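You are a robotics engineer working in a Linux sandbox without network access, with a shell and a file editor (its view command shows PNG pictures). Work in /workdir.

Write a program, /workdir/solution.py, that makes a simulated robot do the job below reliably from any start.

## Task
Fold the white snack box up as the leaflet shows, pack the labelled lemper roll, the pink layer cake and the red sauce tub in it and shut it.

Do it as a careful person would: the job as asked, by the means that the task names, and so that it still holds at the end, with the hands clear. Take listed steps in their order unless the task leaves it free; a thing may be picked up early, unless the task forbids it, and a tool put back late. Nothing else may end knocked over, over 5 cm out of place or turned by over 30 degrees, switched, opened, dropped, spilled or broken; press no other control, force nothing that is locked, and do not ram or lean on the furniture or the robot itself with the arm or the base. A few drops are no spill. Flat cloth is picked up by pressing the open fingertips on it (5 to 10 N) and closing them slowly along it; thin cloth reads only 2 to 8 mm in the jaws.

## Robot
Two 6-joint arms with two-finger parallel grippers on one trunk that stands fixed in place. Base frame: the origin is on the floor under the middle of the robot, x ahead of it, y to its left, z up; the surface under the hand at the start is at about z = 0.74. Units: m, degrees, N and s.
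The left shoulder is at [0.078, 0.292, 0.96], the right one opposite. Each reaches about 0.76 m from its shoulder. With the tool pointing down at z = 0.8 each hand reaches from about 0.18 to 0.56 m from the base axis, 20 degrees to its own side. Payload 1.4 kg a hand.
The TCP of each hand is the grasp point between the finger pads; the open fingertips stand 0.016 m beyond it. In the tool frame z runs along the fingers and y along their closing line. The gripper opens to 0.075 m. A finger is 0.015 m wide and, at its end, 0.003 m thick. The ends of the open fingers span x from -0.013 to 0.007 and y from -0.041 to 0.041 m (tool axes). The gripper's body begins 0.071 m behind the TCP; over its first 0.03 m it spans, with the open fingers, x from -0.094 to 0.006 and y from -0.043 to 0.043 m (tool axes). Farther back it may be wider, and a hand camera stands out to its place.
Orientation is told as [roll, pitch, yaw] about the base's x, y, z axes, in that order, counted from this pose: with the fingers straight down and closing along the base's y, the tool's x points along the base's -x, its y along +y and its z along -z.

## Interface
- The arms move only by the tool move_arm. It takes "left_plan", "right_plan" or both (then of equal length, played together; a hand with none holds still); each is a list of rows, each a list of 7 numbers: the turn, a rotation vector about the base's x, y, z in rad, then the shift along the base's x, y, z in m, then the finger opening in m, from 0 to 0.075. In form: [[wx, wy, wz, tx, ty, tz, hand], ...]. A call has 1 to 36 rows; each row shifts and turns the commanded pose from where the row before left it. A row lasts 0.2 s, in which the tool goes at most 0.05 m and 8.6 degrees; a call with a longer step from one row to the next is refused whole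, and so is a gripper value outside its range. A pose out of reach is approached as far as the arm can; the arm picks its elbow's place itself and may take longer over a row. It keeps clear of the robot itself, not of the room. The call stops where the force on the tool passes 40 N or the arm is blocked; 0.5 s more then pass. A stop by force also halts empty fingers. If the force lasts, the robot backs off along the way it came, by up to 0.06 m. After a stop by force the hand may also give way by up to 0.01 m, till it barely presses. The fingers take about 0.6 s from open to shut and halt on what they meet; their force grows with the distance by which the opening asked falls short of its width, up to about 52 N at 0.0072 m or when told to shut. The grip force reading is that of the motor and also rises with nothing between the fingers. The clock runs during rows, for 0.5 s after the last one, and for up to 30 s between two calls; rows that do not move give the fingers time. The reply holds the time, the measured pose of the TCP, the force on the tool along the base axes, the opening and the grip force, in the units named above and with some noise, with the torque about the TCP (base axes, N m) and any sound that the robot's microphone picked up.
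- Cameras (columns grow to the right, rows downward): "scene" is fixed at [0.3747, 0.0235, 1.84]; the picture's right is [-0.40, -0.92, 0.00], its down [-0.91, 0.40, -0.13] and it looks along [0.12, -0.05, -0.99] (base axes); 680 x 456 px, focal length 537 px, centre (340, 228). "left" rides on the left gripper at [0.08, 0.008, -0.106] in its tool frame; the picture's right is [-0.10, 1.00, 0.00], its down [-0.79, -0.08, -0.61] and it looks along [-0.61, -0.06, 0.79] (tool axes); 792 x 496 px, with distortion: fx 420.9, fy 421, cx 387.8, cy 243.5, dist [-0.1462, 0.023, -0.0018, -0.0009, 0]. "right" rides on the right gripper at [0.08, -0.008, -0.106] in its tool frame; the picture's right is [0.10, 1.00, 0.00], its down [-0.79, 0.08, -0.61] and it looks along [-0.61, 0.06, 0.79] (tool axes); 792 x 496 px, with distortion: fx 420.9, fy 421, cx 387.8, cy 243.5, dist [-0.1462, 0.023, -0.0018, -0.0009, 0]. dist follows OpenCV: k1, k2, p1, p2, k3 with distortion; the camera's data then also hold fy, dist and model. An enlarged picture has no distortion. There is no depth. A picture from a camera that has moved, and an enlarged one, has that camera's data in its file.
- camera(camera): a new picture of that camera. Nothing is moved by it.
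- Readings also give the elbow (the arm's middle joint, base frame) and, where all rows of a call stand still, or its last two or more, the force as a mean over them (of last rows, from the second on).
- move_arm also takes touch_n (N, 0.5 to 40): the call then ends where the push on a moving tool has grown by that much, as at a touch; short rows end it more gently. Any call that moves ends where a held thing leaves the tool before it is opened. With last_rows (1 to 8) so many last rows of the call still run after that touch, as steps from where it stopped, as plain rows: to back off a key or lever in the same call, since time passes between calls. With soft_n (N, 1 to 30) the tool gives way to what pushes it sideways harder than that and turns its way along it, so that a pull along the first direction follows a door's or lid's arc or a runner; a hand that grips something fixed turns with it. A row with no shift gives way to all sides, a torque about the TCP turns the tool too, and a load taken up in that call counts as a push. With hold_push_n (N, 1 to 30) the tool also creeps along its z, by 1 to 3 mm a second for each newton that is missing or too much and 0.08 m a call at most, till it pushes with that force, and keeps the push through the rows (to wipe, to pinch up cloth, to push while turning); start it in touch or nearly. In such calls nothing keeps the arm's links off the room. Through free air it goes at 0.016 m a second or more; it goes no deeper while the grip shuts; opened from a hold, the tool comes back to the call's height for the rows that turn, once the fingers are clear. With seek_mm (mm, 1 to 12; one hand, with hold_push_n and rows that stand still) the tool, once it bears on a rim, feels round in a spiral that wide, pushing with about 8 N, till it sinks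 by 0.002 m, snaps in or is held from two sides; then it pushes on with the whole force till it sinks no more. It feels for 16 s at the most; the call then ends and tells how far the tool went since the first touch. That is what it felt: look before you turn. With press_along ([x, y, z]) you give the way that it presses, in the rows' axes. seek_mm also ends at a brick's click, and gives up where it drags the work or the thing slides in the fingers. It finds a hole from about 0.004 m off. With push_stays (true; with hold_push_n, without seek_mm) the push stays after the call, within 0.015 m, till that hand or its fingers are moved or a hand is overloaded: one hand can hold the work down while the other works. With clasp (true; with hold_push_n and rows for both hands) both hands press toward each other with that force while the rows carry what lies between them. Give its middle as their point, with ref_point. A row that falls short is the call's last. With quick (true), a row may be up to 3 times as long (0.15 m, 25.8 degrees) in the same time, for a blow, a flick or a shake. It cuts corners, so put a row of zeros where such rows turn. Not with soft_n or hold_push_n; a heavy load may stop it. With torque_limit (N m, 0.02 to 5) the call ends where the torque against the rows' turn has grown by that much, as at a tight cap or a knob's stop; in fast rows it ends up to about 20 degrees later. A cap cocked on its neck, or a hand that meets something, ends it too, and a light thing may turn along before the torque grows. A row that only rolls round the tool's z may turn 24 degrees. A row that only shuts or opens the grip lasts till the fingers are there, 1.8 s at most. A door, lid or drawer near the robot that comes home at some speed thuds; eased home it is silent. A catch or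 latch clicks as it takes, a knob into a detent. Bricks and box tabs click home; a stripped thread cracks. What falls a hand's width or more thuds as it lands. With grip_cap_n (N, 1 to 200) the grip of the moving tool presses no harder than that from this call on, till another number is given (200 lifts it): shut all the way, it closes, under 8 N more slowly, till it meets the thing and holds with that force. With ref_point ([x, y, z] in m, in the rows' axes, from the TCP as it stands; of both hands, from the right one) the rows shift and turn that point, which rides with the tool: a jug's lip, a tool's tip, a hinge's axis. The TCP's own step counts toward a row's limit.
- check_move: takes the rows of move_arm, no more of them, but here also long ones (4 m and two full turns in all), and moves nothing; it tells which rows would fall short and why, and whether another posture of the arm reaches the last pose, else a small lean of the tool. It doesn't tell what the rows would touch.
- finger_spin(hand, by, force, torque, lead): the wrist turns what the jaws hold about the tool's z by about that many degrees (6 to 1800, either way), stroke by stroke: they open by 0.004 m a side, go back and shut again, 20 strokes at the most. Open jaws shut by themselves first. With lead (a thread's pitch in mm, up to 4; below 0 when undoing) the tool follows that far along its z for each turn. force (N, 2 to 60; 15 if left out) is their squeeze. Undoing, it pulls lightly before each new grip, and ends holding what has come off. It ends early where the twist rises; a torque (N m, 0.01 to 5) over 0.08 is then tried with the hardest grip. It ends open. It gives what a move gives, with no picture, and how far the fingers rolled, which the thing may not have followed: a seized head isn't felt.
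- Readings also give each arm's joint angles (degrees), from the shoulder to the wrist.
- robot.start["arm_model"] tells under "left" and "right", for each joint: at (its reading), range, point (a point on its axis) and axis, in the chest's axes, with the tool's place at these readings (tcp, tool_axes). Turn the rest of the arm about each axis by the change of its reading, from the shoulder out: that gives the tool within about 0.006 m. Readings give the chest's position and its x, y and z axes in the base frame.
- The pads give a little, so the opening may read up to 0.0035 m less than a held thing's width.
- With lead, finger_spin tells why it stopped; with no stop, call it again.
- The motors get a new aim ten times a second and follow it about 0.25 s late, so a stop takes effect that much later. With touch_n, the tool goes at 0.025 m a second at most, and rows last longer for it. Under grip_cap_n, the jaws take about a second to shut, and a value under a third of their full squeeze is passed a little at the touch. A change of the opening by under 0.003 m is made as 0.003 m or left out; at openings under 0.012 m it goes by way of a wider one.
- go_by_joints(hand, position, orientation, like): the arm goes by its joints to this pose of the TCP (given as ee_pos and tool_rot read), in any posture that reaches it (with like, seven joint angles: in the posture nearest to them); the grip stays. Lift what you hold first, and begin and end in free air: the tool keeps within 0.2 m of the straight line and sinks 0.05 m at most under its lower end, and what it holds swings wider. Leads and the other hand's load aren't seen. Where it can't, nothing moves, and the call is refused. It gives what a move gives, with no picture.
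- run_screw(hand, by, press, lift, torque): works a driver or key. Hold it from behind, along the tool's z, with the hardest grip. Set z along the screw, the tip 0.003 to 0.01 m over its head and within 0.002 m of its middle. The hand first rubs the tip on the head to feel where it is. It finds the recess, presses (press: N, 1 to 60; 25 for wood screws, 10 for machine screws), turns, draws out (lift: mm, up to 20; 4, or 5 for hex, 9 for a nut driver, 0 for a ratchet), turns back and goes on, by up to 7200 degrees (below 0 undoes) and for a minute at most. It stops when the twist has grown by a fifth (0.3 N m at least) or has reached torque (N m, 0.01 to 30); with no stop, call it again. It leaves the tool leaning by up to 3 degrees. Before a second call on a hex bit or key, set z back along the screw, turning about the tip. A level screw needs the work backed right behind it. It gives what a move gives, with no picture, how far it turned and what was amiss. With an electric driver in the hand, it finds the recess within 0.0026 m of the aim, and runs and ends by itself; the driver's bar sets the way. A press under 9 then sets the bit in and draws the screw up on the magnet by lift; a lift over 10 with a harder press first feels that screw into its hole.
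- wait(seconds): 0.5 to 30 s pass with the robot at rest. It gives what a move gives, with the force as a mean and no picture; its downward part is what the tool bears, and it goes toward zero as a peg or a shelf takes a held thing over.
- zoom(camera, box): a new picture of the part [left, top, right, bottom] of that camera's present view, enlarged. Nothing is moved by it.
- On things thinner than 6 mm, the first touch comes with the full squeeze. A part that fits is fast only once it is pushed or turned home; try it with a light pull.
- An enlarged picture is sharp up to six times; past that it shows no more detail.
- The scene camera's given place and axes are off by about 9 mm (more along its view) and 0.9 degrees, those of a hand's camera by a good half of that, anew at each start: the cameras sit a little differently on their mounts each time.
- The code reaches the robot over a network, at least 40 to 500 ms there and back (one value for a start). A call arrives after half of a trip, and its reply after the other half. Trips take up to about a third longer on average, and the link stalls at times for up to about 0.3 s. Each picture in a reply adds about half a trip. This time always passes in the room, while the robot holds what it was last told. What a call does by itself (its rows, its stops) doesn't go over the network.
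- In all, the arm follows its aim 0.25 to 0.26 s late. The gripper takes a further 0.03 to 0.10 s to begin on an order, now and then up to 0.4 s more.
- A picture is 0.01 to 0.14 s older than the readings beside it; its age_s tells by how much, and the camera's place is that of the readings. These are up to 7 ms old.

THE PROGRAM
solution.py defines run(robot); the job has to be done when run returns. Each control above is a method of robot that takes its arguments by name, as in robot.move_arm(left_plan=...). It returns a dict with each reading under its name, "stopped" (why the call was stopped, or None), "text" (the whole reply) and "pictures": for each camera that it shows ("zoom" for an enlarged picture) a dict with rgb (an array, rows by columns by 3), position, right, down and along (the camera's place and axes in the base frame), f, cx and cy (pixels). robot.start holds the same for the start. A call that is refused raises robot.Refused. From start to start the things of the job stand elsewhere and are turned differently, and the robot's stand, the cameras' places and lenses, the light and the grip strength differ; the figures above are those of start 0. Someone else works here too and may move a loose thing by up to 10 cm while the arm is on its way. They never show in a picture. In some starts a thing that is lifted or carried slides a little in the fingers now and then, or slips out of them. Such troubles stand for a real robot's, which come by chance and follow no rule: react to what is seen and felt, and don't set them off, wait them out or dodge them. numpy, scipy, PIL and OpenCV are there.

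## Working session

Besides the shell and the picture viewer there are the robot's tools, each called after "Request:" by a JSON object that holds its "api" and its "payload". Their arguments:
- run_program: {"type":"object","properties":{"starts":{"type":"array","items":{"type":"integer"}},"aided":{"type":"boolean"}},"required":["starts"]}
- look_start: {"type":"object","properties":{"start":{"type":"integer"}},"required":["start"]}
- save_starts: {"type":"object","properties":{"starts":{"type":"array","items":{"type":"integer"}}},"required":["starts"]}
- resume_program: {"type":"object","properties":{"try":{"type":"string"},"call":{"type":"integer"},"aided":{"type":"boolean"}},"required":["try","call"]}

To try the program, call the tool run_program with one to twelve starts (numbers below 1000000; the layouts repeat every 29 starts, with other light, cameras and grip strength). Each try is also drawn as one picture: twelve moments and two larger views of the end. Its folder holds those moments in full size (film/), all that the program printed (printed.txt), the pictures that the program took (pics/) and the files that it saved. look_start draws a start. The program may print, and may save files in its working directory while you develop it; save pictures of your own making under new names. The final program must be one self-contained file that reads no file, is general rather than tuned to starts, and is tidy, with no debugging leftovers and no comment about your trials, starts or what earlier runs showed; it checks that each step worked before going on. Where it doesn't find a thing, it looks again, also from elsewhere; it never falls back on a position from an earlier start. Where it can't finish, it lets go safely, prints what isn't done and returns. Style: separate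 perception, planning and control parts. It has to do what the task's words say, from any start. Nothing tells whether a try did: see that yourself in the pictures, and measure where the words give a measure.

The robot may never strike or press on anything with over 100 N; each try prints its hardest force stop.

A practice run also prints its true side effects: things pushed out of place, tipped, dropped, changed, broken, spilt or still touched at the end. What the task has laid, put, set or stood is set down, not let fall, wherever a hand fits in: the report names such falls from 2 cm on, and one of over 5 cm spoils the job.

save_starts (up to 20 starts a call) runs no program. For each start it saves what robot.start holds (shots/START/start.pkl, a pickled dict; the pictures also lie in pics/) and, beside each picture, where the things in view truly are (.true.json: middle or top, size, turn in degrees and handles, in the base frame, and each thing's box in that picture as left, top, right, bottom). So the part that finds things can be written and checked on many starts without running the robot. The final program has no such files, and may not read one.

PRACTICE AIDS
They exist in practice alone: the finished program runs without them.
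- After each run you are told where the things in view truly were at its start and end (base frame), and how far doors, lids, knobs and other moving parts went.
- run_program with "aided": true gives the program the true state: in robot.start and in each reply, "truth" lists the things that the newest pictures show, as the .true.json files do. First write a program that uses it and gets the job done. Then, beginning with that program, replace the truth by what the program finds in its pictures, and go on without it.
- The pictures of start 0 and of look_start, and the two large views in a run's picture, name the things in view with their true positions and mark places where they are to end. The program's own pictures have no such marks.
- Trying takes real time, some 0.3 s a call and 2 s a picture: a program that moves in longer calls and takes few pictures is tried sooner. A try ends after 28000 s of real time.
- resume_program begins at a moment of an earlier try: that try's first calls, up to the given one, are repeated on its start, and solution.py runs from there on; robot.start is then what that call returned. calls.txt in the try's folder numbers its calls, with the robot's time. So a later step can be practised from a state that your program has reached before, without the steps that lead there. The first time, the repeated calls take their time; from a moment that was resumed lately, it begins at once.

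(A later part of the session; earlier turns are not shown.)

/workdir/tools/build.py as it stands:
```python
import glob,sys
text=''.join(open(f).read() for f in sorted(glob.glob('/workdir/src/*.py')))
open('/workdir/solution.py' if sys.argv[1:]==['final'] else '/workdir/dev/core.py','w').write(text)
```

```bash
cd /workdir && cat src/e_control.py src/f_senses.py src/g_job.py
```

```text
# ----------------------------------------------------------------------------
# Control
# ----------------------------------------------------------------------------
class Setback(Exception):
    """A step that didn't go as planned; it may be tried again."""


class Stopped(Setback):
    """The robot ended a move early."""


class Arms:
    """Moves the soft arms: a force is made by commanding a pose beyond the one that the hand is to have."""

    def __init__(self, robot, estimate):
        self.robot, self.estimate, self.reading = robot, estimate, robot.start
        self.command, self.aim = {}, {}
        for hand in HANDS:
            self.anchor(hand, self.reading[hand + '_opening'])

    def joints(self, hand):
        return inverse(hand, np.array(self.reading[hand + '_ee_pos']), from_rpy(self.reading[hand + '_tool_rot']))

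    def opening(self, hand):
        return self.reading[hand + '_opening']

    def anchor(self, hand, opening):
        """Takes the pose of a hand that touches nothing as its command."""
        q = self.joints(hand)
        self.command[hand] = q
        self.aim[hand] = aim_of(hand, q + self.estimate.joint_error(hand, q), opening)

    def spring_torques(self, hand):
        return JOINT_STIFFNESS * (self.command[hand] - self.joints(hand))

    def actual(self, hand):
        """The present aim with the place, axes and force that the hand truly has."""
        q, aim, torques = self.joints(hand), self.aim[hand], self.spring_torques(hand)
        p, R, joints, axes = arm_links(hand, q + self.estimate.joint_error(hand, q) - JOINT_GIVE * torques)
        point = p + R @ aim.offset
        trust = vec(1, 1, 1, 4, 4, 4)
        force = np.linalg.lstsq(np.cross(axes, point - joints) * trust[:, None], torques * trust, rcond=None)[0]
        return aim.but(point=point, axes=R, force=force)

    def command_for(self, hand, aim):
        q = aim.joints(hand)
        if q is not None:
            q = q - self.estimate.joint_error(hand, q) + aim.torques(hand, q) * (1 / JOINT_STIFFNESS + JOINT_GIVE)
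        if joint_margin(q) < 0:
            raise Setback('a pose is out of reach of the %s hand' % hand)
        return q

    def follow(self, paths, pace=0.012, **options):
        """Leads hands through their lists of aims in step, by at most `pace` metres of command a row."""
        count = max(len(path) for path in paths.values())
        stations = {hand: [self.aim[hand]] + path + path[-1:] * (count - len(path)) for hand, path in paths.items()}
        steps = {hand: [] for hand in paths}
        for i in range(count):
            ends = {hand: (steps[hand][-1][1] if steps[hand] else self.command[hand],
                           self.command_for(hand, stations[hand][i + 1])) for hand in paths}
            rows = max(self.rows_between(hand, *ends[hand], pace) for hand in paths)
            for hand in paths:
                a, b = stations[hand][i:i + 2]
                slack = ends[hand][0] - self.command_for(hand, a)
                for share in np.linspace(0, 1, rows + 1)[1:]:
                    aim = a.towards(b, share)
                    steps[hand].append((aim, self.command_for(hand, aim) + slack * (1 - share)))
        self.play(steps, **options)

    def swing(self, paths, pace=0.04):
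        """Takes hands through their lists of aims in free air, straight by the joints."""
        count = max(len(path) for path in paths.values())
        steps = {hand: [(self.aim[hand], self.command[hand])] for hand in paths}
        for i in range(count):
            aims = {hand: path[min(i, len(path) - 1)] for hand, path in paths.items()}
            ends = {hand: (steps[hand][-1][1], self.command_for(hand, aims[hand])) for hand in paths}
            rows = max(self.rows_between(hand, *ends[hand], pace) for hand in paths)
            for hand, (a, b) in ends.items():
                steps[hand] += [(aims[hand], a + (b - a) * share) for share in np.linspace(0, 1, rows + 1)[1:]]
        self.play({hand: way[1:] for hand, way in steps.items()})

    @staticmethod
    def rows_between(hand, a, b, pace):
        poses = [forward(hand, a + (b - a) * share) for share in np.linspace(0, 1, 7)]
        shift = max(np.linalg.norm(v[0] - u[0]) for u, v in zip(poses, poses[1:]))
        twist = max(np.linalg.norm(log_rot(v[1] @ u[1].T)) for u, v in zip(poses, poses[1:]))
        return int(np.ceil(6 * max(shift / pace, np.degrees(twist) / min(7.0, 500 * pace), 0.01)))

    def play(self, steps, **options):
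        """Sends lists of (aim, commanded joints) to the robot, a row each."""
        done, lapses = 0, 0
        while done < max(map(len, steps.values())):
            plans = {}
            for hand, way in steps.items():
                way = way[done:done + 36]
                poses = [forward(hand, q) for q in [self.command[hand]] + [q for _, q in way]]
                plans[hand + '_plan'] = [[float(v) for v in (*log_rot(b[1] @ a[1].T), *(b[0] - a[0]), aim.opening)]
                                         for a, b, (aim, _) in zip(poses, poses[1:], way)]
                self.aim[hand], self.command[hand] = way[-1]
            self.reading = self.robot.move_arm(**plans, **options)
            stop = self.reading['stopped']
            if stop:
                self.command.update({hand: self.joints(hand) for hand in steps})
                if 'left the tool' not in stop or lapses > 5:
                    raise Stopped(stop)
                row = done + int(re.search(r'row (\d+)', stop).group(1)) - 1
                steps, done, lapses = self.rejoined(steps, row), 0, lapses + 1
            elif 'out of reach' in self.reading['text']:
                raise Setback('a pose was out of reach')
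            else:
                done += 36

    def rejoined(self, steps, row):
        """The steps from a row on, after rows that lead there from the present commands."""
        count = max(self.rows_between(hand, self.command[hand], way[row][1], 0.02) for hand, way in steps.items())
        return {hand: [(way[row][0], self.command[hand] + (way[row][1] - self.command[hand]) * k / count)
                       for k in range(1, count)] + way[row:] for hand, way in steps.items()}

    def settle(self, hand):
        """Takes out the error that the joints' friction leaves in free air."""
        error = self.command_for(hand, self.aim[hand]) - self.joints(hand)
        self.play({hand: [(self.aim[hand], self.command[hand] + 0.8 * error)]})


# ----------------------------------------------------------------------------
# Looking
# ----------------------------------------------------------------------------
NEAR_SEARCH = WIDE_SEARCH[1:]


class Eyes:
    """Takes pictures and feeds them to the estimate."""

    def __init__(self, robot, arms):
        self.robot, self.arms, self.estimate = robot, arms, arms.estimate
        self.scene = self.wrap(robot.start['pictures']['scene'], 'scene')

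    def wrap(self, picture, camera):
        view = View(picture, camera, {h: self.arms.joints(h) for h in HANDS}, {h: self.arms.opening(h) for h in HANDS})
        self.estimate.aim_view(view)
        return view

    def view(self, camera):
        return self.wrap(self.robot.camera(camera=camera)['pictures'][camera], camera)

    def close_up(self, points):
        """An enlarged picture from the scene camera that takes in the points."""
        self.estimate.aim_view(self.scene)
        pixels, size = self.scene.project(points)[0], self.scene.size
        half = size * np.clip(((np.ptp(pixels, axis=0) + 24) / size).max(), 0.17, 1.0) / 2
        middle = np.clip((pixels.min(0) + pixels.max(0)) / 2, half, size - half)
        box = [int(v) for v in (*(middle - half), *(middle + half))]
        return self.wrap(self.robot.zoom(camera='scene', box=box)['pictures']['zoom'], 'scene')

    def refine(self, view, search=NEAR_SEARCH, least=0.55):
        fit = self.estimate.fit_carton(view, self.estimate.robot_cover(view), self.estimate.x, search)
        if fit and fit.score > least:
            self.estimate.accept(fit)
            return fit
        return None

    def measure_bend(self, view, crease, low, high):
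        """Finds a crease's angle within a range; None where the view doesn't show it."""
        angles = np.arange(low, high + 0.1, 1.0)
        evidence = self.estimate.scan_bend(view, self.estimate.robot_cover(view), crease, angles)
        if evidence.max() < 2:
            return None
        self.estimate.expect_bend(crease, angles[evidence.argmax()], 3)
        self.refine(view, least=0.45)
        return self.estimate.carton().bends[crease]


# ----------------------------------------------------------------------------
# The job
# ----------------------------------------------------------------------------
HAND_AT = {-1: 'left', 1: 'right'}
WALL_ANGLE = 87.5


class Job:
    def __init__(self, robot):
        self.robot, self.estimate = robot, Estimate()
        self.arms = Arms(robot, self.estimate)
        self.eyes = Eyes(robot, self.arms)

    @property
    def carton(self):
        return self.estimate.carton()

    def travel(self, hand, goal):
        arms, other = self.arms, OTHER[hand]
        obstacles = np.vstack([carton_points(self.carton),
                               piece_points(robot_pieces(other, arms.joints(other), arms.opening(other)))])
        arms.swing({hand: plan_travel(hand, arms.aim[hand], goal, obstacles)})

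    def wait(self, seconds):
        self.arms.reading = self.robot.wait(seconds=seconds)

    def hold_down(self, hand, hold, back=0.03):
        self.travel(hand, hold.withdrawn(back))
        self.arms.follow({hand: [hold.relaxed(), hold]})

    def let_up(self, hand, back=0.03):
        aim = self.arms.aim[hand]
        self.arms.follow({hand: [aim.relaxed(), aim.withdrawn(back)]}, pace=0.02)

    def stroke(self, hand, aims, hold, pace=0.012):
        self.arms.follow({hand: aims, OTHER[hand]: plan_counter(hold, aims)}, pace=pace)

    def feel_for_edge(self, hand, edge, push):
        """Sets the fingertip down beside an edge that lies on the table and slides it up against it."""
        self.arms.follow({hand: [edge.shifted(-0.006 * push).but(force=-2.5 * Z), edge.but(force=5 * push - 2.3 * Z)]},
                         pace=0.007)

    def note(self, text):
        pass

    def take(self, hand, grip, opening, back, force=25):
        """Comes in along the fingers and shuts them on card."""
        self.travel(hand, grip.but(opening=opening).withdrawn(back))
        self.arms.follow({hand: [grip.relaxed().but(opening=opening)]}, pace=0.02)
        self.arms.follow({hand: [grip.relaxed(), grip]}, grip_cap_n=force)

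    def let_go(self, hand, opening, back):
        aim = self.arms.aim[hand].relaxed()
        self.arms.follow({hand: [aim] + [aim.but(opening=opening)] * 3 + [aim.but(opening=opening).withdrawn(back)]}, pace=0.02)

    def work(self, hand, aims, **options):
        """One hand goes through its aims while the other holds the box against it."""
        holder = OTHER[hand]
        hold = self.arms.aim[holder]
        self.arms.follow({hand: aims + aims[-1:], holder: plan_bracing(hold, aims) + [hold]}, **options)

    def fold_ear(self, ear, side):
        hand, carton = HAND_AT[side], self.carton
        if ear == 'front ear':
            aims = plan_front_ear(carton, side)
            self.travel(hand, aims[0].withdrawn(0.06))
        else:
            aims = plan_back_ear(carton, side)
            self.travel(hand, aims[0].shifted(0.05 * side * carton.axes[:, 0] + 0.01 * Z))
            self.estimate.expect_bend('back', 57, 5)
        self.work(hand, aims)
        self.estimate.expect_bend((ear, side), 93, 5)
        self.note(ear)

    def right_back_wall(self, side):
        hand, aims = HAND_AT[side], plan_righting(self.carton, side)
        self.travel(hand, aims[0])
        self.arms.follow({hand: aims[1:]}, pace=0.015)
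        self.estimate.expect_bend('back', 80, 3)
        return self.eyes.measure_bend(self.eyes.close_up(carton_points(self.carton)), 'back', 60, 95) or 80

    def hold_both_walls(self, side):
        """Pinches the two ears of a side together and takes them down till both walls are nearly upright."""
        hand, holder, arms = HAND_AT[side], HAND_AT[-side], self.arms
        lean = self.right_back_wall(side)
        carton = self.carton.bent({'front': lean})
        arms.follow({holder: [wall_hold(carton, -side).but(force=arms.aim[holder].force)]})
        self.travel(hand, ears_hold(carton, side, 80, 0.04))
        low = ears_hold(carton, side, 9, 0.024)
        arms.follow({hand: [ears_hold(carton, side, 25, 0.04), low.but(force=-5 * Z)]})
        floor = arms.actual(hand).point[2]
        self.note('floor')
        grip = low.shifted((floor - low.point[2] + 0.9 * (WALL_ANGLE - lean) * MM) * Z)
        arms.follow({hand: [grip]})
        arms.settle(hand)
        arms.play({hand: [(grip.but(opening=0.0), arms.command[hand])]}, grip_cap_n=5)
        self.note('ears pinched')
        self.let_go(holder, 0.02, 0.08)
        arms.follow({hand: [low.but(opening=0.0, force=-12 * Z)]}, pace=0.005)
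        arms.follow({hand: [arms.aim[hand]] * 2}, grip_cap_n=30)
        self.note('ears down')
        for wall in ('front', 'back'):
            self.estimate.expect_bend(wall, WALL_ANGLE, 2)

    def roll_side_wall(self, side):
        hand, holder, arms, carton = HAND_AT[side], HAND_AT[-side], self.arms, self.carton
        aims, hold, out = plan_side_wall(carton, side), arms.aim[holder], side * carton.axes[:, 0]
        under = aims[0].relaxed()
        self.travel(hand, under.shifted(0.035 * out + 0.01 * Z))
        arms.follow({holder: [hold.relaxed(), hold.relaxed().turned(carton.at(-150 * side, 0), carton.axes[:, 1], -6 * side)]})
        self.note('tilted')
        arms.follow({hand: [under.shifted(0.03 * out), under]})
        arms.follow({hand: aims[:1], holder: [hold.relaxed(), hold]})
        self.work(hand, aims[1:])
        self.note('laid over')
        for aim in plan_tuck(carton, side):
            arms.follow({hand: [aim]}, grip_cap_n=25)
            self.note('tuck')
        for crease in ('outer', 'rim', 'inner'):
            self.estimate.expect_bend((crease, side), 90, 2)
```

```bash
cd /workdir && cat src/c_vision.py
```

```text
# ----------------------------------------------------------------------------
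# Perception
# ----------------------------------------------------------------------------
class View:
    """A picture and the camera that took it."""

    def __init__(self, picture, camera, joints, openings):
        self.camera, self.joints, self.openings = camera, dict(joints), dict(openings)
        self.rgb = np.asarray(picture['rgb'])
        self.place = np.array(picture['position'], float)
        u, _, vt = np.linalg.svd(np.column_stack([picture['right'], picture['down'], picture['along']]))
        self.axes = u @ vt
        self.given = (self.place, self.axes)
        self.focal = vec(picture['f'], picture.get('fy', picture['f']))
        self.centre = vec(picture['cx'], picture['cy']) - 0.5
        self.lens = np.array(picture.get('dist', np.zeros(5)), float)
        self.size = vec(*self.rgb.shape[1::-1])
        self.shade = cv2.GaussianBlur(self.rgb[..., 1:].mean(2).astype(np.float32), (0, 0), 0.6)

    def project(self, points):
        """Pixels and depths of points; the depth is zero for points far outside the view."""
        c = (np.asarray(points) - self.place) @ self.axes
        x, y = np.moveaxis(c[..., :2] / np.maximum(c[..., 2:], 1e-3), -1, 0)
        r2 = x * x + y * y
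        k1, k2, p1, p2, _ = self.lens
        scale = 1 + k1 * np.minimum(r2, 2.5) + k2 * np.minimum(r2, 2.5) ** 2
        bent = np.stack([x * scale + 2 * p1 * x * y + p2 * (r2 + 2 * x * x),
                         y * scale + p1 * (r2 + 2 * y * y) + 2 * p2 * x * y], -1)
        bent = np.where((r2 < 2.5)[..., None], bent, np.stack([x, y], -1) * scale[..., None])
        return bent * self.focal + self.centre, np.where(r2 < 2.5, c[..., 2], 0.0)

    def rays(self, pixels):
        matrix = np.array([[self.focal[0], 0, self.centre[0]], [0, self.focal[1], self.centre[1]], [0, 0, 1]])
        flat = cv2.undistortPointsIter(np.asarray(pixels, float).reshape(-1, 1, 2), matrix, self.lens, None, None,
                                       (cv2.TERM_CRITERIA_COUNT, 20, 0))[:, 0]
        return np.column_stack([flat, np.ones(len(flat))]) @ self.axes.T

    def on_level(self, pixels, z):
        d = self.rays(pixels)
        return self.place + d * ((z - self.place[2]) / np.minimum(d[:, 2:], -1e-6))

    def inside(self, pixels, border=3):
        return ((pixels >= border) & (pixels < self.size - 1 - border)).all(-1)

    def cover(self, pieces, grow=0):
        """Mask of the pixels that convex pieces hide."""
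        mask = np.zeros(self.rgb.shape[:2], np.uint8)
        for corners in pieces:
            pairs = (corners[:, None] + (corners - corners[:, None]) * np.linspace(0, 0.5, 4)[:, None, None, None])
            points = pairs.reshape(-1, 3)
            points = points[(points - self.place) @ self.axes[:, 2] > 0.02]
            if len(points) > 2:
                pixels = np.clip(self.project(points)[0], -4000, 4000).round().astype(np.int32)
                cv2.fillConvexPoly(mask, cv2.convexHull(pixels), 1)
        if grow:
            mask = cv2.dilate(mask, cv2.getStructuringElement(cv2.MORPH_ELLIPSE, (2 * grow + 1, 2 * grow + 1)))
        return mask > 0


def edge_samples(spacing=4.0):
    """Points along all cut edges: panel number, place, direction along the edge."""
    rows = []
    for i, name in enumerate(NAMES):
        for cut in PANELS[name].cuts:
            for a, b in zip(cut, cut[1:]):
                n = int(round(np.linalg.norm(b - a) / spacing))
                rows += [(i, *(a + (b - a) * (k + 0.5) / n), HALF_CARD, *unit(b - a), 0) for k in range(n)]
    rows = np.array(rows)
    return rows[:, 0].astype(int), rows[:, 1:4], rows[:, 4:7]


EDGE_PANEL, EDGE_POINT, EDGE_ALONG = edge_samples()


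def behind_card(frames, origin, points, sign):
    """Whether a panel lies between the points and the origin (sign -1) or beyond the points (sign 1)."""
    hit = np.zeros(len(points), bool)
    for name in NAMES:
        R, t = frames[name]
        o, p = (origin - t) @ R / MM, (points - t) @ R / MM
        face = HALF_CARD + np.copysign(HALF_CARD, o[2] - HALF_CARD)
        drop = o[2] - p[:, 2]
        share = (o[2] - face) / np.where(abs(drop) < 1e-9, 1e-9, drop)
        cross = o[:2] + (p[:, :2] - o[:2]) * share[:, None]
        hull = PANELS[name].hull
        side = np.roll(hull, -1, 0) - hull
        inward = np.column_stack([-side[:, 1], side[:, 0]]) / np.linalg.norm(side, axis=1)[:, None]
        within = (cross @ inward.T - (hull * inward).sum(1) > -0.3).all(1)
        hit |= within & (share > 0) & (sign * (share - 1) * np.linalg.norm(p - o, axis=1) > 1.0)
    return hit


def carton_edges(view, carton, hidden):
    """The cut edges that the view should show: points, pixels, outward normals, panels, whether dark lies outside."""
    frames = carton.frames()
    R = np.array([frames[n][0] for n in NAMES])[EDGE_PANEL]
    t = np.array([frames[n][1] for n in NAMES])[EDGE_PANEL]
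    middle = np.einsum('nij,nj->ni', R, EDGE_POINT) * MM + t
    along, normal = np.einsum('nij,nj->ni', R, EDGE_ALONG), R[:, :, 2]
    outward = np.cross(along, normal)
    sight = view.place - middle
    sight /= np.linalg.norm(sight, axis=1)[:, None]
    facing = (sight * normal).sum(1)
    points = middle + normal * np.sign(facing)[:, None] * HALF_CARD * MM
    pixels, depth = view.project(points)
    step = view.project(points + along * MM)[0] - pixels
    across = np.column_stack([step[:, 1], -step[:, 0]]) / (np.linalg.norm(step, axis=1)[:, None] + 1e-9)
    across *= np.sign(((view.project(points + outward * MM)[0] - pixels) * across).sum(1))[:, None]
    keep = (depth > 0.02) & view.inside(pixels) & (abs(facing) > 0.08)
    keep[keep] &= ~hidden[tuple(pixels[keep].round().astype(int).T[::-1])]
    keep[keep] &= ~behind_card(frames, view.place, points[keep], -1)
    dark = ~behind_card(frames, view.place, (points + outward * MM)[keep], 1)
    weight = np.minimum(np.linalg.norm(step, axis=1)[keep] * 4 / 6, 1)
    return points[keep], pixels[keep], across[keep], EDGE_PANEL[keep], dark, weight


def edge_candidates(shade, pixels, across, reach):
    """Steps in brightness along each normal: their offsets and their signed heights (bright inside is positive)."""
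    offsets = np.arange(-reach - 2, reach + 3, dtype=np.float32)
    line = pixels[:, None] + across[:, None] * offsets[:, None]
    side = np.column_stack([across[:, 1], -across[:, 0]])[:, None]
    profile = sum(cv2.remap(shade, (line + side * k).astype(np.float32), None, cv2.INTER_LINEAR,
                            borderMode=cv2.BORDER_REPLICATE) for k in (-1.2, 0, 1.2)) / 3
    slope = profile[:, :-2] - profile[:, 2:]
    level = np.maximum(profile[:, :-2], profile[:, 2:])[:, 1:-1] + 8
    sign = np.sign(slope[:, 1:-1])
    before, here, after = slope[:, :-2] * sign, slope[:, 1:-1] * sign, slope[:, 2:] * sign
    peak = (here > before) & (here >= after)
    shift = 0.5 * (after - before) / np.maximum(2 * here - before - after, 1e-6)
    return offsets[2:-2] + np.where(peak, shift, 0), np.where(peak, slope[:, 1:-1] / level, 0)


FINGER_OUTLINE = np.array([(10.5, 21.9, -60.1), (7.3, 6.2, -13.7), (6.1, 2.15, 14.0), (4.2, 0, 15.9), (-8.2, 0, 14.3),
                           (-37.9, 0, -27.6)])
LINK_MASSES = (1.47, 0.98, 0.47, 0.4, 0.6)
JOINT_GIVE = vec(0.0005, 0.0005, 0.0023, 0.009, 0.012, 0.005)


def finger_edges(opening):
    """Points on the outline of both fingers and the outline's direction there, in the tool frame."""
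    counts = (24, 12, 2, 6, 20)
    points = np.vstack([a + np.outer(np.linspace(0.08, 0.92, n), b - a)
                        for a, b, n in zip(FINGER_OUTLINE, FINGER_OUTLINE[1:], counts)]) * MM + Y * opening / 2
    along = np.repeat([unit(d) for d in np.diff(FINGER_OUTLINE, axis=0)], counts, 0)
    flip = vec(1, -1, 1)
    return np.vstack([points, points * flip]), np.vstack([along, -along * flip])


def gravity_torques(hand, q):
    _, R, joints, axes = arm_links(hand, q)
    centres = [*((joints[1:4] + joints[2:5]) / 2), joints[4], joints[4] + 0.07 * R[:, 2]]
    moments = [np.cross(c - joints, -9.81 * m * Z) * (np.arange(6) < k)[:, None]
               for k, c, m in zip(range(2, 7), centres, LINK_MASSES)]
    return (sum(moments) * axes).sum(1)


def pixel_pull(view, points, pixels, across):
    """How far each pixel moves along its normal for each metre that its point moves along x, y, z."""
    return np.stack([((view.project(points + e * 1e-4)[0] - pixels) * across).sum(1) / 1e-4 for e in (X, Y, Z)], 1)


def settle_on_edges(J, offset, strength, weight, sigmas, information, deviation):
    """Step of the parameters that lays predicted edges on found ones, matching ever more narrowly."""
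    step = np.zeros(J.shape[1])
    for sigma in np.repeat(sigmas, 2):
        like = strength * np.exp(-0.5 * ((offset - (J @ step)[:, None]) / sigma) ** 2)
        total = like.sum(1)
        target = (like * offset).sum(1) / (total + 1e-9)
        found = total / (total + 0.15)
        w = weight * found / (2 * sigma) ** 2
        H = J.T @ (J * w[:, None]) + information
        step = np.linalg.solve(H, J.T @ (w * target) - information @ deviation)
    return step, H, found


WIDE_SEARCH = ((70, (35, 25, 18, 12)), (25, (10, 7, 5)), (10, (3, 2)), (4, (1.3, 1, 1)))


class Estimate:
    """What is known of the cameras' mounts, the joints' offsets and the carton, with its covariance."""
    MOUNT = {'left': slice(0, 6), 'right': slice(6, 12), 'scene': slice(12, 18)}
    OFFSETS = {'left': slice(18, 24), 'right': slice(24, 30)}
    PLACE, BENDS, SIZE = slice(30, 33), slice(33, 33 + len(CREASES)), 33 + len(CREASES)

    def __init__(self):
        self.x, self.flat = np.zeros(self.SIZE), 'base'
        hand = [0.004, 0.004, 0.006] + [0.007] * 3
        offsets = list(np.radians([0.8, 1.0, 1.3, 2.2, 1.3, 1.8]))
        self.cov = np.diag(np.square(2 * hand + [0.007, 0.007, 0.012] + [0.012] * 3 + 2 * offsets + [1e-4] * (self.SIZE - 30)))

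    def carton(self, x=None):
        x = self.x if x is None else x
        place = x[self.PLACE]
        return Carton(place[:2], np.degrees(place[2]), zip(CREASES, np.degrees(x[self.BENDS])), self.flat)

    def reset(self, i, value, spread):
        self.x[i] = value
        self.cov[i, :] = self.cov[:, i] = 0
        self.cov[i, i] = spread ** 2

    def expect_place(self, centre, yaw, shift, twist):
        for i, value, spread in zip(range(30, 33), (*centre[:2], np.radians(yaw)), (shift, shift, np.radians(twist))):
            self.reset(i, value, spread)

    def doubt_place(self, shift, twist):
        self.cov[self.PLACE, self.PLACE] += np.diag(np.square([shift, shift, np.radians(twist)]))

    def expect_bend(self, crease, degrees, spread):
        self.reset(33 + CREASES.index(crease), np.radians(degrees), np.radians(spread))

    def doubt_bends(self, creases, spread):
        for crease in creases:
            i = 33 + CREASES.index(crease)
            self.cov[i, i] += np.radians(spread) ** 2

    def bend_spread(self, crease):
        i = 33 + CREASES.index(crease)
        return np.degrees(np.sqrt(self.cov[i, i]))

    def joint_error(self, hand, q, x=None):
        return (self.x if x is None else x)[self.OFFSETS[hand]] + JOINT_GIVE * gravity_torques(hand, q)

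    def aim_view(self, view, x=None):
        """Puts the view where its camera truly is; gives the derivative of that pose (shift, turn) by the state."""
        x = self.x if x is None else x
        mount = x[self.MOUNT[view.camera]]
        G = np.zeros((6, self.SIZE))
        if view.camera == 'scene':
            view.place, view.axes = view.given[0] + mount[:3], exp_rot(mount[3:]) @ view.given[1]
            G[:, self.MOUNT['scene']] = np.eye(6)
            return G
        hand, q = view.camera, view.joints[view.camera]
        p0, R0 = forward(hand, q)
        p, R, joints, axes = arm_links(hand, q + self.joint_error(hand, q, x))
        view.place = p + R @ ((view.given[0] - p0) @ R0 + mount[:3])
        view.axes = R @ exp_rot(mount[3:]) @ R0.T @ view.given[1]
        G[:, self.MOUNT[hand]] = np.kron(np.eye(2), R)
        G[:, self.OFFSETS[hand]] = np.vstack([np.cross(axes, view.place - joints).T, axes.T])
        return G

    def robot_cover(self, view):
        """The pixels that the arms may hide."""
        self.aim_view(view)
        mask = np.zeros(view.rgb.shape[:2], bool)
        for hand in HANDS:
            q = view.joints[hand] + self.joint_error(hand, view.joints[hand])
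            p, R = forward(hand, q)
            pieces = robot_pieces(hand, q, view.openings[hand])
            if hand == view.camera:
                mask |= view.cover(pieces[:5] + [slider_piece(view.openings[hand], hand) @ R.T + p], 7)
            else:
                mask |= view.cover(pieces, 5)
        return mask

    def learn_mount(self, view):
        """Finds a hand camera's place on its gripper from the outline of the fingers; tells how well that fits."""
        hand, part = view.camera, self.MOUNT[view.camera]
        shade = cv2.GaussianBlur(view.rgb[..., 0].astype(np.float32), (0, 0), 0.6)
        information, x, q = np.linalg.inv(self.cov), self.x.copy(), view.joints[hand]
        local, along = finger_edges(view.openings[hand])
        for reach, sigmas in WIDE_SEARCH:
            G = self.aim_view(view, x)
            p, R = forward(hand, q + self.joint_error(hand, q, x))
            points = local @ R.T + p
            pixels = view.project(points)[0]
            run = view.project(points + along @ R.T * MM)[0] - pixels
            across = np.column_stack([-run[:, 1], run[:, 0]]) / np.linalg.norm(run, axis=1)[:, None]
            offset, height = edge_candidates(shade, pixels, across, reach)
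            pull = pixel_pull(view, points, pixels, across)
            J = np.zeros((len(points), self.SIZE))
            J[:, part] = -np.hstack([pull, np.cross(points - view.place, pull)]) @ G[:, part]
            step, H, found = settle_on_edges(J, offset, np.clip((-height - 0.08) / 0.2, 0, 1), 2.0, sigmas,
                                             information, x - self.x)
            x += step
        if found.mean() > 0.55:
            self.x, self.cov = x, np.linalg.inv(H)
        return found.mean()

    def fit_carton(self, view, hidden, start, search):
        """Fits the state to the carton's edges in a view, beginning at the state `start`."""
        wobble = vec(*[0.001] * 3, *[0.003] * 3) * (0.2 if view.camera == 'scene' else 1.0)
        information = np.zeros((self.SIZE + 6,) * 2)
        information[:-6, :-6], information[-6:, -6:] = np.linalg.inv(self.cov), np.diag(wobble ** -2)
        x, mean = np.r_[start, np.zeros(6)], np.r_[self.x, np.zeros(6)]
        for reach, sigmas in search:
            G = np.hstack([self.aim_view(view, x), np.eye(6)])
            view.place, view.axes = view.place + x[-6:-3], exp_rot(x[-3:]) @ view.axes
            carton = self.carton(x)
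            points, pixels, across, panel, dark, weight = carton_edges(view, carton, hidden)
            if len(points) < 12:
                return None
            offset, height = edge_candidates(view.shade, pixels, across, reach)
            pull = pixel_pull(view, points, pixels, across)
            frames = carton.frames()
            hinges = np.array([frames[c][0] @ PANELS[c].crease * MM + frames[c][1] for c in CREASES])
            axes = np.array([frames[c][0] @ PANELS[c].axis for c in CREASES])
            J = -np.hstack([pull, np.cross(points - view.place, pull)]) @ G
            J[:, self.PLACE] = np.column_stack([pull[:, :2], np.cross(points - carton.centre, pull)[:, 2]])
            moved = MOVED_BY[panel] - MOVED_BY[NAMES.index(self.flat)]
            J[:, self.BENDS] = (np.cross(axes, points[:, None] - hinges) * pull[:, None]).sum(2) * moved
            step, H, found = settle_on_edges(J, offset, edge_strength(height, dark), weight, sigmas, information, x - mean)
            x += step
        return Fit(x[:-6], np.linalg.inv(H)[:-6, :-6], pixels, panel, found, weight)

    def scan_bend(self, view, hidden, crease, angles):
        """For each angle of a crease, how strongly the view shows the edges that would follow from it."""
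        self.aim_view(view)
        column, evidence = CREASES.index(crease), []
        moved = MOVED_BY[:, column] != MOVED_BY[NAMES.index(self.flat), column]
        for angle in angles:
            points, pixels, across, panel, dark, weight = carton_edges(view, self.carton().bent({crease: angle}), hidden)
            own = moved[panel]
            if own.sum() < 4:
                evidence.append(0.0)
                continue
            slack = np.clip(0.0025 * view.focal[0] / np.linalg.norm(points[own] - view.place, axis=1), 1.5, 8)[:, None]
            offset, height = edge_candidates(view.shade, pixels[own], across[own], 16)
            like = (edge_strength(height, dark[own]) * np.exp(-0.5 * (offset / slack) ** 2)).max(1)
            evidence.append(weight[own] @ (like - 0.3))
        return np.array(evidence)

    def accept(self, fit):
        self.x, self.cov = fit.x, (fit.cov + fit.cov.T) / 2


def edge_strength(height, dark):
    return np.where(dark[:, None], np.clip((height - 0.08) / 0.25, 0, 1), np.clip((abs(height) - 0.025) / 0.08, 0, 1))


class Fit:
    def __init__(self, x, cov, pixels, panel, found, weight):
        self.x, self.cov, self.pixels, self.panel, self.found, self.weight = x, cov, pixels, panel, found, weight
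        self.score = found @ weight / weight.sum()

    def support(self, name):
        """How many edge points of a panel are in view, and the share of them that was found."""
        w = self.weight * (self.panel == NAMES.index(name))
        return w.sum(), self.found @ w / (w.sum() + 1e-9)


def table_map(view, image, z, cell):
    """The image as it lies on a level; rows run along x from MAP_CORNER, columns along y."""
    x, y = np.meshgrid(np.arange(MAP_CORNER[0], 1.0, cell), np.arange(MAP_CORNER[1], 0.8, cell), indexing='ij')
    pixels = view.project(np.dstack([x, y, np.full_like(x, z)]))[0].astype(np.float32)
    return cv2.remap(image, pixels, None, cv2.INTER_LINEAR)


MAP_CORNER = vec(-0.1, -0.9)


def find_blank(view, hidden):
    """Centre and yaw at which the flat blank's outline best matches the pale area of a view."""
    cell = 0.004
    rgb = cv2.GaussianBlur(view.rgb.astype(np.float32), (0, 0), 0.7)
    level = np.percentile(rgb.min(2), 92)
    pale = np.clip((rgb.min(2) / level - 0.58) / 0.1, -1, 1) * ~hidden
    pale = table_map(view, pale.astype(np.float32), TABLE + 3 * MM, cell)
    half, best = 82, (-np.inf,)
    for yaw in range(-180, 180, 3):
        shape = np.zeros((2 * half + 1,) * 2, np.uint8)
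        for panel in PANELS.values():
            corners = panel.hull @ rot_z(np.radians(yaw))[:2, :2].T * MM / cell + half
            cv2.fillConvexPoly(shape, (corners[:, ::-1] * 16).round().astype(np.int32), 1, shift=4)
        rim = cv2.dilate(shape, np.ones((7, 7), np.uint8)) - shape
        band = shape - cv2.erode(shape, np.ones((7, 7), np.uint8))
        template = (band / band.sum() + shape / shape.sum() - 2 * (rim / rim.sum())).astype(np.float32) / 4
        score = cv2.matchTemplate(pale, template, cv2.TM_CCORR)
        i, j = np.unravel_index(score.argmax(), score.shape)
        best = max(best, (score[i, j], yaw, *(MAP_CORNER + cell * vec(i + half, j + half))))
    return vec(*best[2:]), best[1], best[0]
```

```bash
cd /workdir && cat dev/H.py && cat solution.py && cat tools/dry.py && cat dev/L.py | head -100
```

```text
"""harness for experiments on the simulator"""
import pickle,sys,time
from core import *
import core
from PIL import Image
np.set_printoptions(precision=1,suppress=True,linewidth=200)
exec(open('/workdir/dev/fit0.py').read())
SHORT={'front wall':'front','back wall':'back','lid':'lid','tuck flap':'flap'}
for w,s in (('right',1),('left',-1)):
    for a,b in (('front ear',)*2,('back ear',)*2,('outer wall','outer'),('wall top','rim'),('inner wall','inner'),('lid wing','wing')): SHORT[w+' '+a]=(b,s)
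def tag(k): return k if isinstance(k,str) else ''.join(w[0] for w in k[0].split())+'+-'[k[1]<0]
class Spy:
    def __init__(s,robot,n=0,start=None,true=None,box=None):
        s.r=robot; s.n=n; s.start=robot.start if start is None else start; s.true=true or {}; s.box=box; s.things={}; s.Refused=robot.Refused; s.log=[]; s.take(robot.start)
    def take(s,r):
        s.seen=set()
        for t in r.get('truth',()):
            if 'now' in t: s.true[SHORT[t['name'][16:]]]=t['now']; s.seen.add(SHORT[t['name'][16:]])
            elif t['name']=='white snack box': s.box=t
            else: s.things[t['name']]=t
    def __getattr__(s,name):
        def call(**k):
            s.n+=1; r=getattr(s.r,name)(**k); s.take(r)
            if 'left_ee_pos' in r:
                s.time=r['time_s']
                for l in r['text'].split('\n'):
                    if not l.startswith(('left_','right_','chest','time','left joints','right joints')): print('  NOTE',s.n,l[:200])
            return r
        return call
    def angles(s,*keys): return ' '.join('%s=%.1f%s'%(tag(k),s.true[k],'' if k in s.seen else '?') for k in (keys or CREASES) if k in s.true and (keys or abs(s.true[k])>0.7))
    def place(s): return 'box %s yaw %s tilt %s'%((np.array(s.box['centre'])*1e3).round().astype(int),s.box['yaw'],s.box['tilt']) if s.box else ''
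class Lab:
    def __init__(s,robot,mark=None):
        if mark:
            m=pickle.load(open(f'/workdir/marks/{mark}.pkl','rb')); s.spy=Spy(robot,m['n'],m['start'],m['true'],m['box']); s.E=m['E']; vars(s.E).setdefault('flat','base'); s.extra=m['extra']
            s.J=Job(s.spy); s.A=s.J.arms; s.I=s.J.eyes; s.J.estimate=s.A.estimate=s.I.estimate=s.E; vars(s.A).update(m['A']); vars(s.J).update(m.get('J',{}))
        else:
            s.spy=Spy(robot); s.J=Job(s.spy); s.E=s.J.estimate; s.A=s.J.arms; s.I=s.J.eyes; s.extra={}
        s.k=0; s.keys=(); s.last={}; s.J.note=s.note
    def mark(s,name):
        pickle.dump(dict(n=s.spy.n,start=s.spy.start,true=s.spy.true,box=s.spy.box,E=s.E,extra=s.extra,J={k:v for k,v in vars(s.J).items() if k not in('robot','estimate','arms','eyes','note')},A={k:v for k,v in vars(s.A).items() if k not in('robot','estimate')}),open(f'/workdir/marks/{name}.pkl','wb')); print('MARK',name,s.spy.n)
    def show(s,text='',*keys,hands=HANDS):
        C=s.E.carton(); out=''
        for h in hands:
            a=s.A.actual(h); out+=' %s %s F%s'%(h[0],C.local(a.point),a.force@C.axes)
        print('#%d %s%s | %s'%(s.spy.n,text,out,s.spy.angles(*keys)))
    def note(s,text):
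        ch=[k for k in CREASES if k in s.spy.true and abs(s.spy.true[k]-s.last.get(k,0))>0.6]; s.last.update({k:s.spy.true[k] for k in ch}); C=s.E.carton(); out=''
        for h in HANDS:
            a=s.A.actual(h); p=C.local(a.point)
            if np.abs(p).max()<260: out+=' %s(%d,%d,%d)F(%.0f,%.0f,%.0f)o%.0f'%(h[0],*p.round(),*(a.force@C.axes),s.A.opening(h)*1e3)
        b=s.spy.box; e='' if not b else ' box d(%.0f,%.0f,%.0f)%s'%(*C.local(np.array(b['centre']))[:2],wrap(b['yaw']-C.yaw),' tilt%d'%b['tilt'] if b['tilt'] else '')
        print('#%d %s%s%s | %s'%(s.spy.n,text,out,e,s.spy.angles(*ch) if ch else ''))
    def cheat(s,spread=0.7):
        for k,v in s.spy.true.items(): s.E.expect_bend(k,v,spread)
    def keep(s,view,fit=None):
        s.k+=1; Image.fromarray(draw_fit(view,fit,s.E.robot_cover(view))).save('fit%02d.png'%s.k)
    def report(s):
        C=s.E.carton(); print('   est',(C.centre[:2]*1e3),round(C.yaw,1),s.spy.place(),'|',' '.join('%s=%.1f'%(tag(k),v) for k,v in C.bends.items() if abs(v)>0.7))
    def expect(s,C):
        s.E.flat=C.flat; s.E.expect_place(C.centre,C.yaw,0.01,2)
        for k,v in C.bends.items(): s.E.expect_bend(k,v,2)
        return C
    def sync(s,C=None):
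        """true bends, place by the camera"""
        s.I.view('scene'); s.cheat(); 
        if s.spy.box: s.E.expect_place(np.array(s.spy.box['centre']),s.spy.box['yaw'],0.01,2)
        v=s.I.close_up(carton_points(s.E.carton())); s.cheat(); f=s.I.refine(v,least=0.3); s.keep(v,f); print('   fit',f and round(f.score,2),end=''); s.report(); return s.E.carton()

def frame(C,head,lean,roll):
    d=lambda a:C.axes@vec(cosd(a),sind(a),0)
    z=pointing(d(head),lean); R=turn(np.cross(-Z,z)/max(np.linalg.norm(np.cross(-Z,z)),1e-9),lean)
    return tool_frame(z,x=R@d(roll))
import sys; sys.path.insert(0,'/workdir/dev')
from H import *
def run(robot):
    L=Lab(robot,'ears3'); A,E,I,J=L.A,L.E,L.I,L.J; L.cheat(); C=J.carton; h='right'
    def at(y,z,o,lean=40,x=96.5): return Aim(C.at(x,y,z),leaning(C,1,0,lean),o)
    J.travel(h,at(-15,80,0.03)); A.follow({h:[at(-15,14,0.03)]})
    for y in (-15,-4,2,8,14,20,26):
        A.follow({h:[at(y,14,0.016)]}); A.settle(h); A.play({h:[(at(y,14,0.0),A.command[h])]},grip_cap_n=25); J.note('grip'); print('    opening %.2f'%(A.opening(h)*1e3),A.reading['right_grip_force'])
        A.follow({h:[at(y,14,0.016)]})
    for lean,y in ((48,16),(55,16)):
        A.follow({h:[at(y,42,0.008,lean)]})
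        for z in (34,28,22,16,10):
            A.follow({h:[at(y,z,0.008,lean)]}); J.note('down %d %d'%(lean,z))
        I.view(h)
"""dry run of solution.py: a robot that only follows its commands; reports reach / body / arm clashes"""
import sys,pickle,re,os,subprocess,runpy
subprocess.run([sys.executable,'/workdir/tools/build.py']); sys.path.insert(0,'/workdir/dev')
import H; from H import *
src=open('/workdir/solution.py').read(); m=re.search(r"Lab\(robot,'(\w+)'",src)
class Fake:
    class Refused(Exception): pass
    def __init__(s):
        if m:
            k=pickle.load(open(f'/workdir/marks/{m.group(1)}.pkl','rb')); s.first=k['start']; s.start=dict(k['A']['reading']); s.pose={h:forward(h,k['A']['command'][h]) for h in HANDS}
        else:
            s.first=s.start=pickle.load(open('/workdir/shots/%s/start.pkl'%(sys.argv[1:] or [28])[0],'rb')); s.pose={h:(np.array(s.start[h+'_ee_pos']),from_rpy(s.start[h+'_tool_rot'])) for h in HANDS}
        s.r={k:v for k,v in s.start.items() if k!='truth'}; s.start.pop('truth',None); s.n=0; s.rows=0
    def move_arm(s,**k):
        s.n+=1; worst=[9,9]; n=max(len(k.get(h+'_plan',())) for h in HANDS); s.rows+=n
        for i in range(n):
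            for h in HANDS:
                if h+'_plan' in k:
                    r=np.array(k[h+'_plan'][i]); assert np.linalg.norm(r[3:6])<0.05 and np.linalg.norm(r[:3])<np.radians(8.6) and 0<=r[6]<=0.075,(h,r)
                    s.pose[h]=(s.pose[h][0]+r[3:6],exp_rot(r[:3])@s.pose[h][1]); s.r[h+'_opening']=max(r[6],0.0024)
            if i%2==0 or i==n-1:
                P={h:robot_pieces(h,inverse(h,*s.pose[h]),s.r[h+'_opening']) for h in HANDS}
                V=np.vstack([p for h in HANDS for p in P[h][:10]]); worst[0]=min(worst[0],V[V[:,2]<1.03][:,0].min()); worst[1]=min(worst[1],gap(P['left'],piece_points(P['right']),0.03))
        if worst[0]<0.18 or worst[1]<0.015:
            import traceback; ln=[f.lineno for f in traceback.extract_stack() if f.filename.endswith('solution.py')]
            print('!! line',ln,'xmin %.0f arms %.0f'%(worst[0]*1e3,worst[1]*1e3),file=sys.stderr)
        for h in HANDS: s.r[h+'_ee_pos']=s.pose[h][0]; s.r[h+'_tool_rot']=to_rpy(s.pose[h][1])
        s.r.update(stopped=None,text=''); return dict(s.r)
    def wait(s,**k): return dict(s.r,text='')
    def camera(s,camera): return {'pictures':s.first['pictures']}
    def zoom(s,**k): return {'pictures':{'zoom':s.first['pictures']['scene']}}
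H.Lab.mark=lambda s,n:None; H.Lab.keep=lambda *a:None; H.Lab.sync=lambda s,C=None:s.E.carton() if C is None else s.expect(C); Eyes.refine=Eyes.measure_bend=lambda *a,**k:None
os.chdir('/tmp'); f=Fake(); so=sys.stdout
if 'v' not in sys.argv: sys.stdout=open('/dev/null','w')
runpy.run_path('/workdir/solution.py')['run'](f); print('dry ok',f.n,'calls',f.rows,'rows',file=so)
"""offline: everything in src plus helpers"""
import glob,json,pickle,sys,time,subprocess
from PIL import Image
subprocess.run([sys.executable,'/workdir/tools/build.py'])
from core import *
exec(open('/workdir/dev/fit0.py').read())
sys.path.insert(0,'/workdir/tools')
from montage import montage
np.set_printoptions(precision=3,suppress=True,linewidth=200)
def load_pic(f):
    p=json.load(open(f.replace('.png','.json'))); p['rgb']=np.array(Image.open(f).convert('RGB')); return p
def sketch(carton,aims,looks=((0,0,-1),(1,0,0),(0,1,0)),centre=None,scale=700,size=(440,400),extra=()):
    """orthographic views; looks are in the carton's frame"""
    ims=[]; c=carton.at(0,0,90) if centre is None else centre
    shapes=[(np.column_stack([PANELS[n].hull,np.full(len(PANELS[n].hull),1.5)])*MM@R.T+t,(235,225,180)) for n,(R,t) in carton.frames().items()]
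    for h,a in aims.items():
        if a.joints(h) is not None: shapes+=[(p,(120,160,255) if h=='left' else (255,140,120)) for p in robot_pieces(h,a.joints(h),a.opening)]
    shapes+=[(p,(100,220,100)) for p in extra]
    for d in looks:
        d=carton.axes@unit(d); r=carton.axes[:,0] if abs(d[2])>0.95 else unit(np.cross(d,Z)); dn=np.cross(d,r); im=np.full((size[1],size[0],3),255,np.uint8)
        for pts,col in sorted(shapes,key=lambda s:-(s[0].mean(0)@d)):
            hull=cv2.convexHull((np.column_stack([(pts-c)@r,(pts-c)@dn])*scale+np.array(size)/2).round().astype(np.int32))
            o=im.copy(); cv2.fillConvexPoly(o,hull,col); im=cv2.addWeighted(o,0.55,im,0.45,0); cv2.polylines(im,[hull],True,(40,40,40),1,cv2.LINE_AA)
        ims.append(im)
    return ims
def pcs(h,a,cmd=False):
    q=a.joints(h)
    if q is None: return None
    if cmd: q=q+a.torques(h,q)*(1/JOINT_STIFFNESS+JOINT_GIVE)
    return robot_pieces(h,q,a.opening)
def cgap(h,a,C,without=(),fingers=True):
    p=pcs(h,a)
    return -99 if p is None else gap(p if fingers else p[2:],carton_points(C,without))*1e3
def tgap(h,a):
    p=pcs(h,a)
    return -99 if p is None else (np.vstack(p[2:])[:,2].min()-TABLE)*1e3
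def agap(l,r,cmd=False):
    a,b=pcs('left',l,cmd),pcs('right',r,cmd)
    return -99 if a is None or b is None else gap(a,piece_points(b),0.12)*1e3
def xmin(h,a,cmd=True):
    p=pcs(h,a,cmd)
    if p is None: return -99
    P=np.vstack(p[:-2]); P=P[P[:,2]<1.03]
    return P[:,0].min()*1e3
def frame(C,head,lean,roll):
    """head: lean heading (deg, box frame); roll: heading (box frame) of the tool x axis"""
    d=lambda a:C.axes@vec(cosd(a),sind(a),0)
    z=pointing(d(head),lean); R=turn(np.cross(-Z,z)/max(np.linalg.norm(np.cross(-Z,z)),1e-9),lean)
    return tool_frame(z,x=R@d(roll))
def search_hold(h,C,pt,force,cartons,others,opening=0.0,leans=(0,12,24,36),without=('base',),top=6,heads=range(0,360,30),rolls=range(0,360,30)):
    P=np.vstack([carton_points(c,without) for c in cartons]); O=np.vstack([piece_points(pcs(OTHER[h],a)) for a in others]) if others else np.zeros((0,3)); out=[]
    for lean in leans:
        for head in (heads if lean else [0]):
            for roll in rolls:
                a=Aim(C.at(*pt),frame(C,head,lean,roll),opening,force=force)
                m=reach_margin(h,[a,a.withdrawn(0.04)])
                if m<4: continue
                p=pcs(h,a); g=gap(p,P)*1e3; o=gap(p,O,0.08)*1e3; t=tgap(h,a); xm=xmin(h,a)
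                out.append((min(m/12,g/15,o/50,t/20,(xm-175)/25),head,lean,roll,round(m),round(g),round(o),round(t),round(xm)))
    out.sort(key=lambda r:(-min(r[0],1),r[2],-r[0]))
    for r in out[:top]: print('  score %.2f head %d lean %d roll %d | margin %d card %d arm %d table %d xmin %d'%r)
    return out
def judge(h,steps,hold=None,without=(),text=''):
    R=[(reach_margin(h,[a]),xmin(h,a),tgap(h,a),cgap(h,a,D,without),99 if hold is None else min(agap(*((a,hold) if h=='left' else (hold,a)),c) for c in (0,1))) for D,a in steps]
    R=np.array(R).round().astype(int); print(text,' '.join('%s %s'%(n,str(R[:,i].tolist()).replace(' ','')) for i,n in enumerate(('reach','xmin','table','card','arm')) if R[:,i].min()<(20,200,20,15,45)[i]))
def margins(h,D,a,hold,without,ahead=None):
    r=reach_margin(h,[a])
    if r<0: return (r,0,0,0,0)
    pts=carton_points(D,without); p=pcs(h,a)
    return (r,min(xmin(h,a),xmin(h,a,False)),tgap(h,a),gap(p,pts,0.03)*1e3,99 if hold is None else gap(pcs(h,a,True),hold,0.06)*1e3)
def optimise(h,make,P,hold,without,want=(20,200,20,18,45),scale=(10,10,10,6,12),smooth=0.004,steps=(12,6,3),free=None):
    """make(i,p)->(D,aim); coordinate descent on the rows of P"""
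    P=np.array(P,float); cache={}; hp=None if hold is None else piece_points(pcs(OTHER[h],hold))
    def cost(i,p):
        k=(i,*p)
        if k not in cache:
            D,a=make(i,p); m=np.array(margins(h,D,a,hp,without)); cache[k]=(np.sum((np.maximum(want-m,0)/scale)**2),m)
        return cache[k][0]
    total=lambda P:sum(cost(i,p) for i,p in enumerate(P))+smooth*np.sum(np.diff(P,axis=0)**2)/4
    best=total(P); n=len(P)
    groups=[[i] for i in range(n)]+[list(range(i)) for i in range(2,n+1)]+[list(range(i,n)) for i in range(1,n-1)]
    for st in steps:
        better=True
        while better:
            better=False
            for g in groups:
                for j in (range(P.shape[1]) if free is None else free):
                    for d in (st,-st):
                        Q=P.copy(); Q[g,j]+=d; c=total(Q)
                        if c<best-1e-3: best,P,better=c,Q,True
    print('cost %.2f'%best)
    for i,p in enumerate(P): print('  ',p.round().astype(int).tolist(),cache[(i,*p)][1].round().astype(int))
    return P
def nearest(h,a,D,without=()):
    p=pcs(h,a); N=['f']*4+['palm','body','stick','cam','motor','wrist','fore','upper']
    r=min((gap([p[i]],carton_points(D,[m for m in NAMES if m!=n]),0.04)*1e3,str(n),N[i]) for n in NAMES if n not in without for i in range(len(p)))
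    return '%.0f %s %s'%r
```

```bash
cd /workdir && ls runs/049_start28 runs/049_start28/pics runs/049_start28/film runs/048_start28/ runs/048_start28/pics; cat runs/048_start28/printed.txt | cut -c1-220
```

```text
runs/048_start28/:
calls.txt
film
film.png
pics
printed.txt
solution.py

runs/048_start28/pics:
126_scene.json
126_scene.png
129_zoom.json
129_zoom.png
141_scene.json
141_scene.png
145_scene.json
145_scene.png
158_left.json
158_left.png
160_scene.json
160_scene.png

runs/049_start28:
calls.txt
film
film.png
pics
printed.txt
solution.py

runs/049_start28/film:
00_223s.png
01_223s.png
02_223s.png
03_223s.png
04_237s.png
05_237s.png
06_251s.png
07_251s.png
08_265s.png
09_265s.png
10_277s.png
11_277s.png

runs/049_start28/pics:
127_scene.json
127_scene.png
167_right.json
167_right.png
174_right.json
174_right.png
#99 floor l(-63,-62,14)F(0,0,-9)o2 r(99,-1,8)F(-1,4,-10)o24 box d(3,-1,-0) | front=80.2 back=80.3 flap=1.2? fe+=91.5 be+=84.9 w+=1.5? be-=88.7 w-=1.4?
#102 ears pinched l(-63,-62,14)F(0,0,-9)o2 r(95,10,15)F(-0,-0,0)o3 box d(3,-1,-0) | fe+=90.5 be+=90.5
#105 ears down l(-104,-73,80)F(-0,-1,1)o20 r(93,12,16)F(-0,2,-16)o2 box d(1,2,-2) | front=68.8 back=81.6 fe+=88.6 be+=88.7
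MARK earsheld 106
#109 front ear l(-102,-49,96)F(-1,-1,2)o0 r(92,11,16)F(-0,3,-16)o2 box d(1,2,-2) | fe-=92.1
MARK ears4 110
#112 tilted l(-256,6,21)F(1,0,-0)o0 r(97,9,14)F(-0,-0,1)o2 box d(1,1,-2) tilt4 | fe+=87.2 be+=88.0 o+=4.3
#115 laid over l(-38,1,73)F(-1,0,-3)o72 r(94,11,16)F(-1,3,-16)o2 box d(4,2,-2) | fe+=89.4 be+=89.8 o+=0.7 fe-=98.0 be-=92.9 o-=90.7 r-=44.2 i-=49.1
#116 tuck l(-74,1,56)F(-0,1,-5)o72 r(94,11,16)F(-1,3,-16)o2 box d(4,2,-2) | fe-=97.1 be-=104.5 o-=92.0 r-=29.4 i-=79.3
#117 tuck l(-67,3,51)F(1,2,-7)o55 r(94,11,16)F(-1,3,-16)o2 box d(4,2,-2) | fe-=95.4 be-=103.8 r-=21.8 i-=93.9
#118 tuck l(-69,3,50)F(3,6,-13)o54 r(94,11,16)F(-1,3,-16)o2 box d(4,2,-2) | fe-=94.4 be-=101.3 r-=18.4 i-=98.4
#119 tuck l(-71,4,50)F(4,10,-19)o52 r(94,11,15)F(-1,3,-16)o2 box d(4,2,-2) | fe+=88.7 r-=16.1 i-=102.2
#120 tuck l(-73,5,50)F(3,10,-18)o50 r(94,11,15)F(-1,3,-16)o2 box d(4,3,-2) | fe-=92.3 be-=94.9 o-=90.9 r-=15.0 i-=104.4
#121 tuck l(-75,7,51)F(2,10,-18)o47 r(95,11,15)F(-1,2,-16)o2 box d(5,3,-3) | front=69.4 fe-=89.4 be-=89.5 o-=89.6 i-=105.8
MARK side1 122
#124 off l(-94,-39,94)F(-0,-1,1)o31 r(94,11,15)F(-1,3,-16)o2 box d(3,1,-1) | back=82.4 fe+=88.0 be+=88.1 fe-=87.5 be-=88.8 o-=60.4 r-=25.2 i-=70.8
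```

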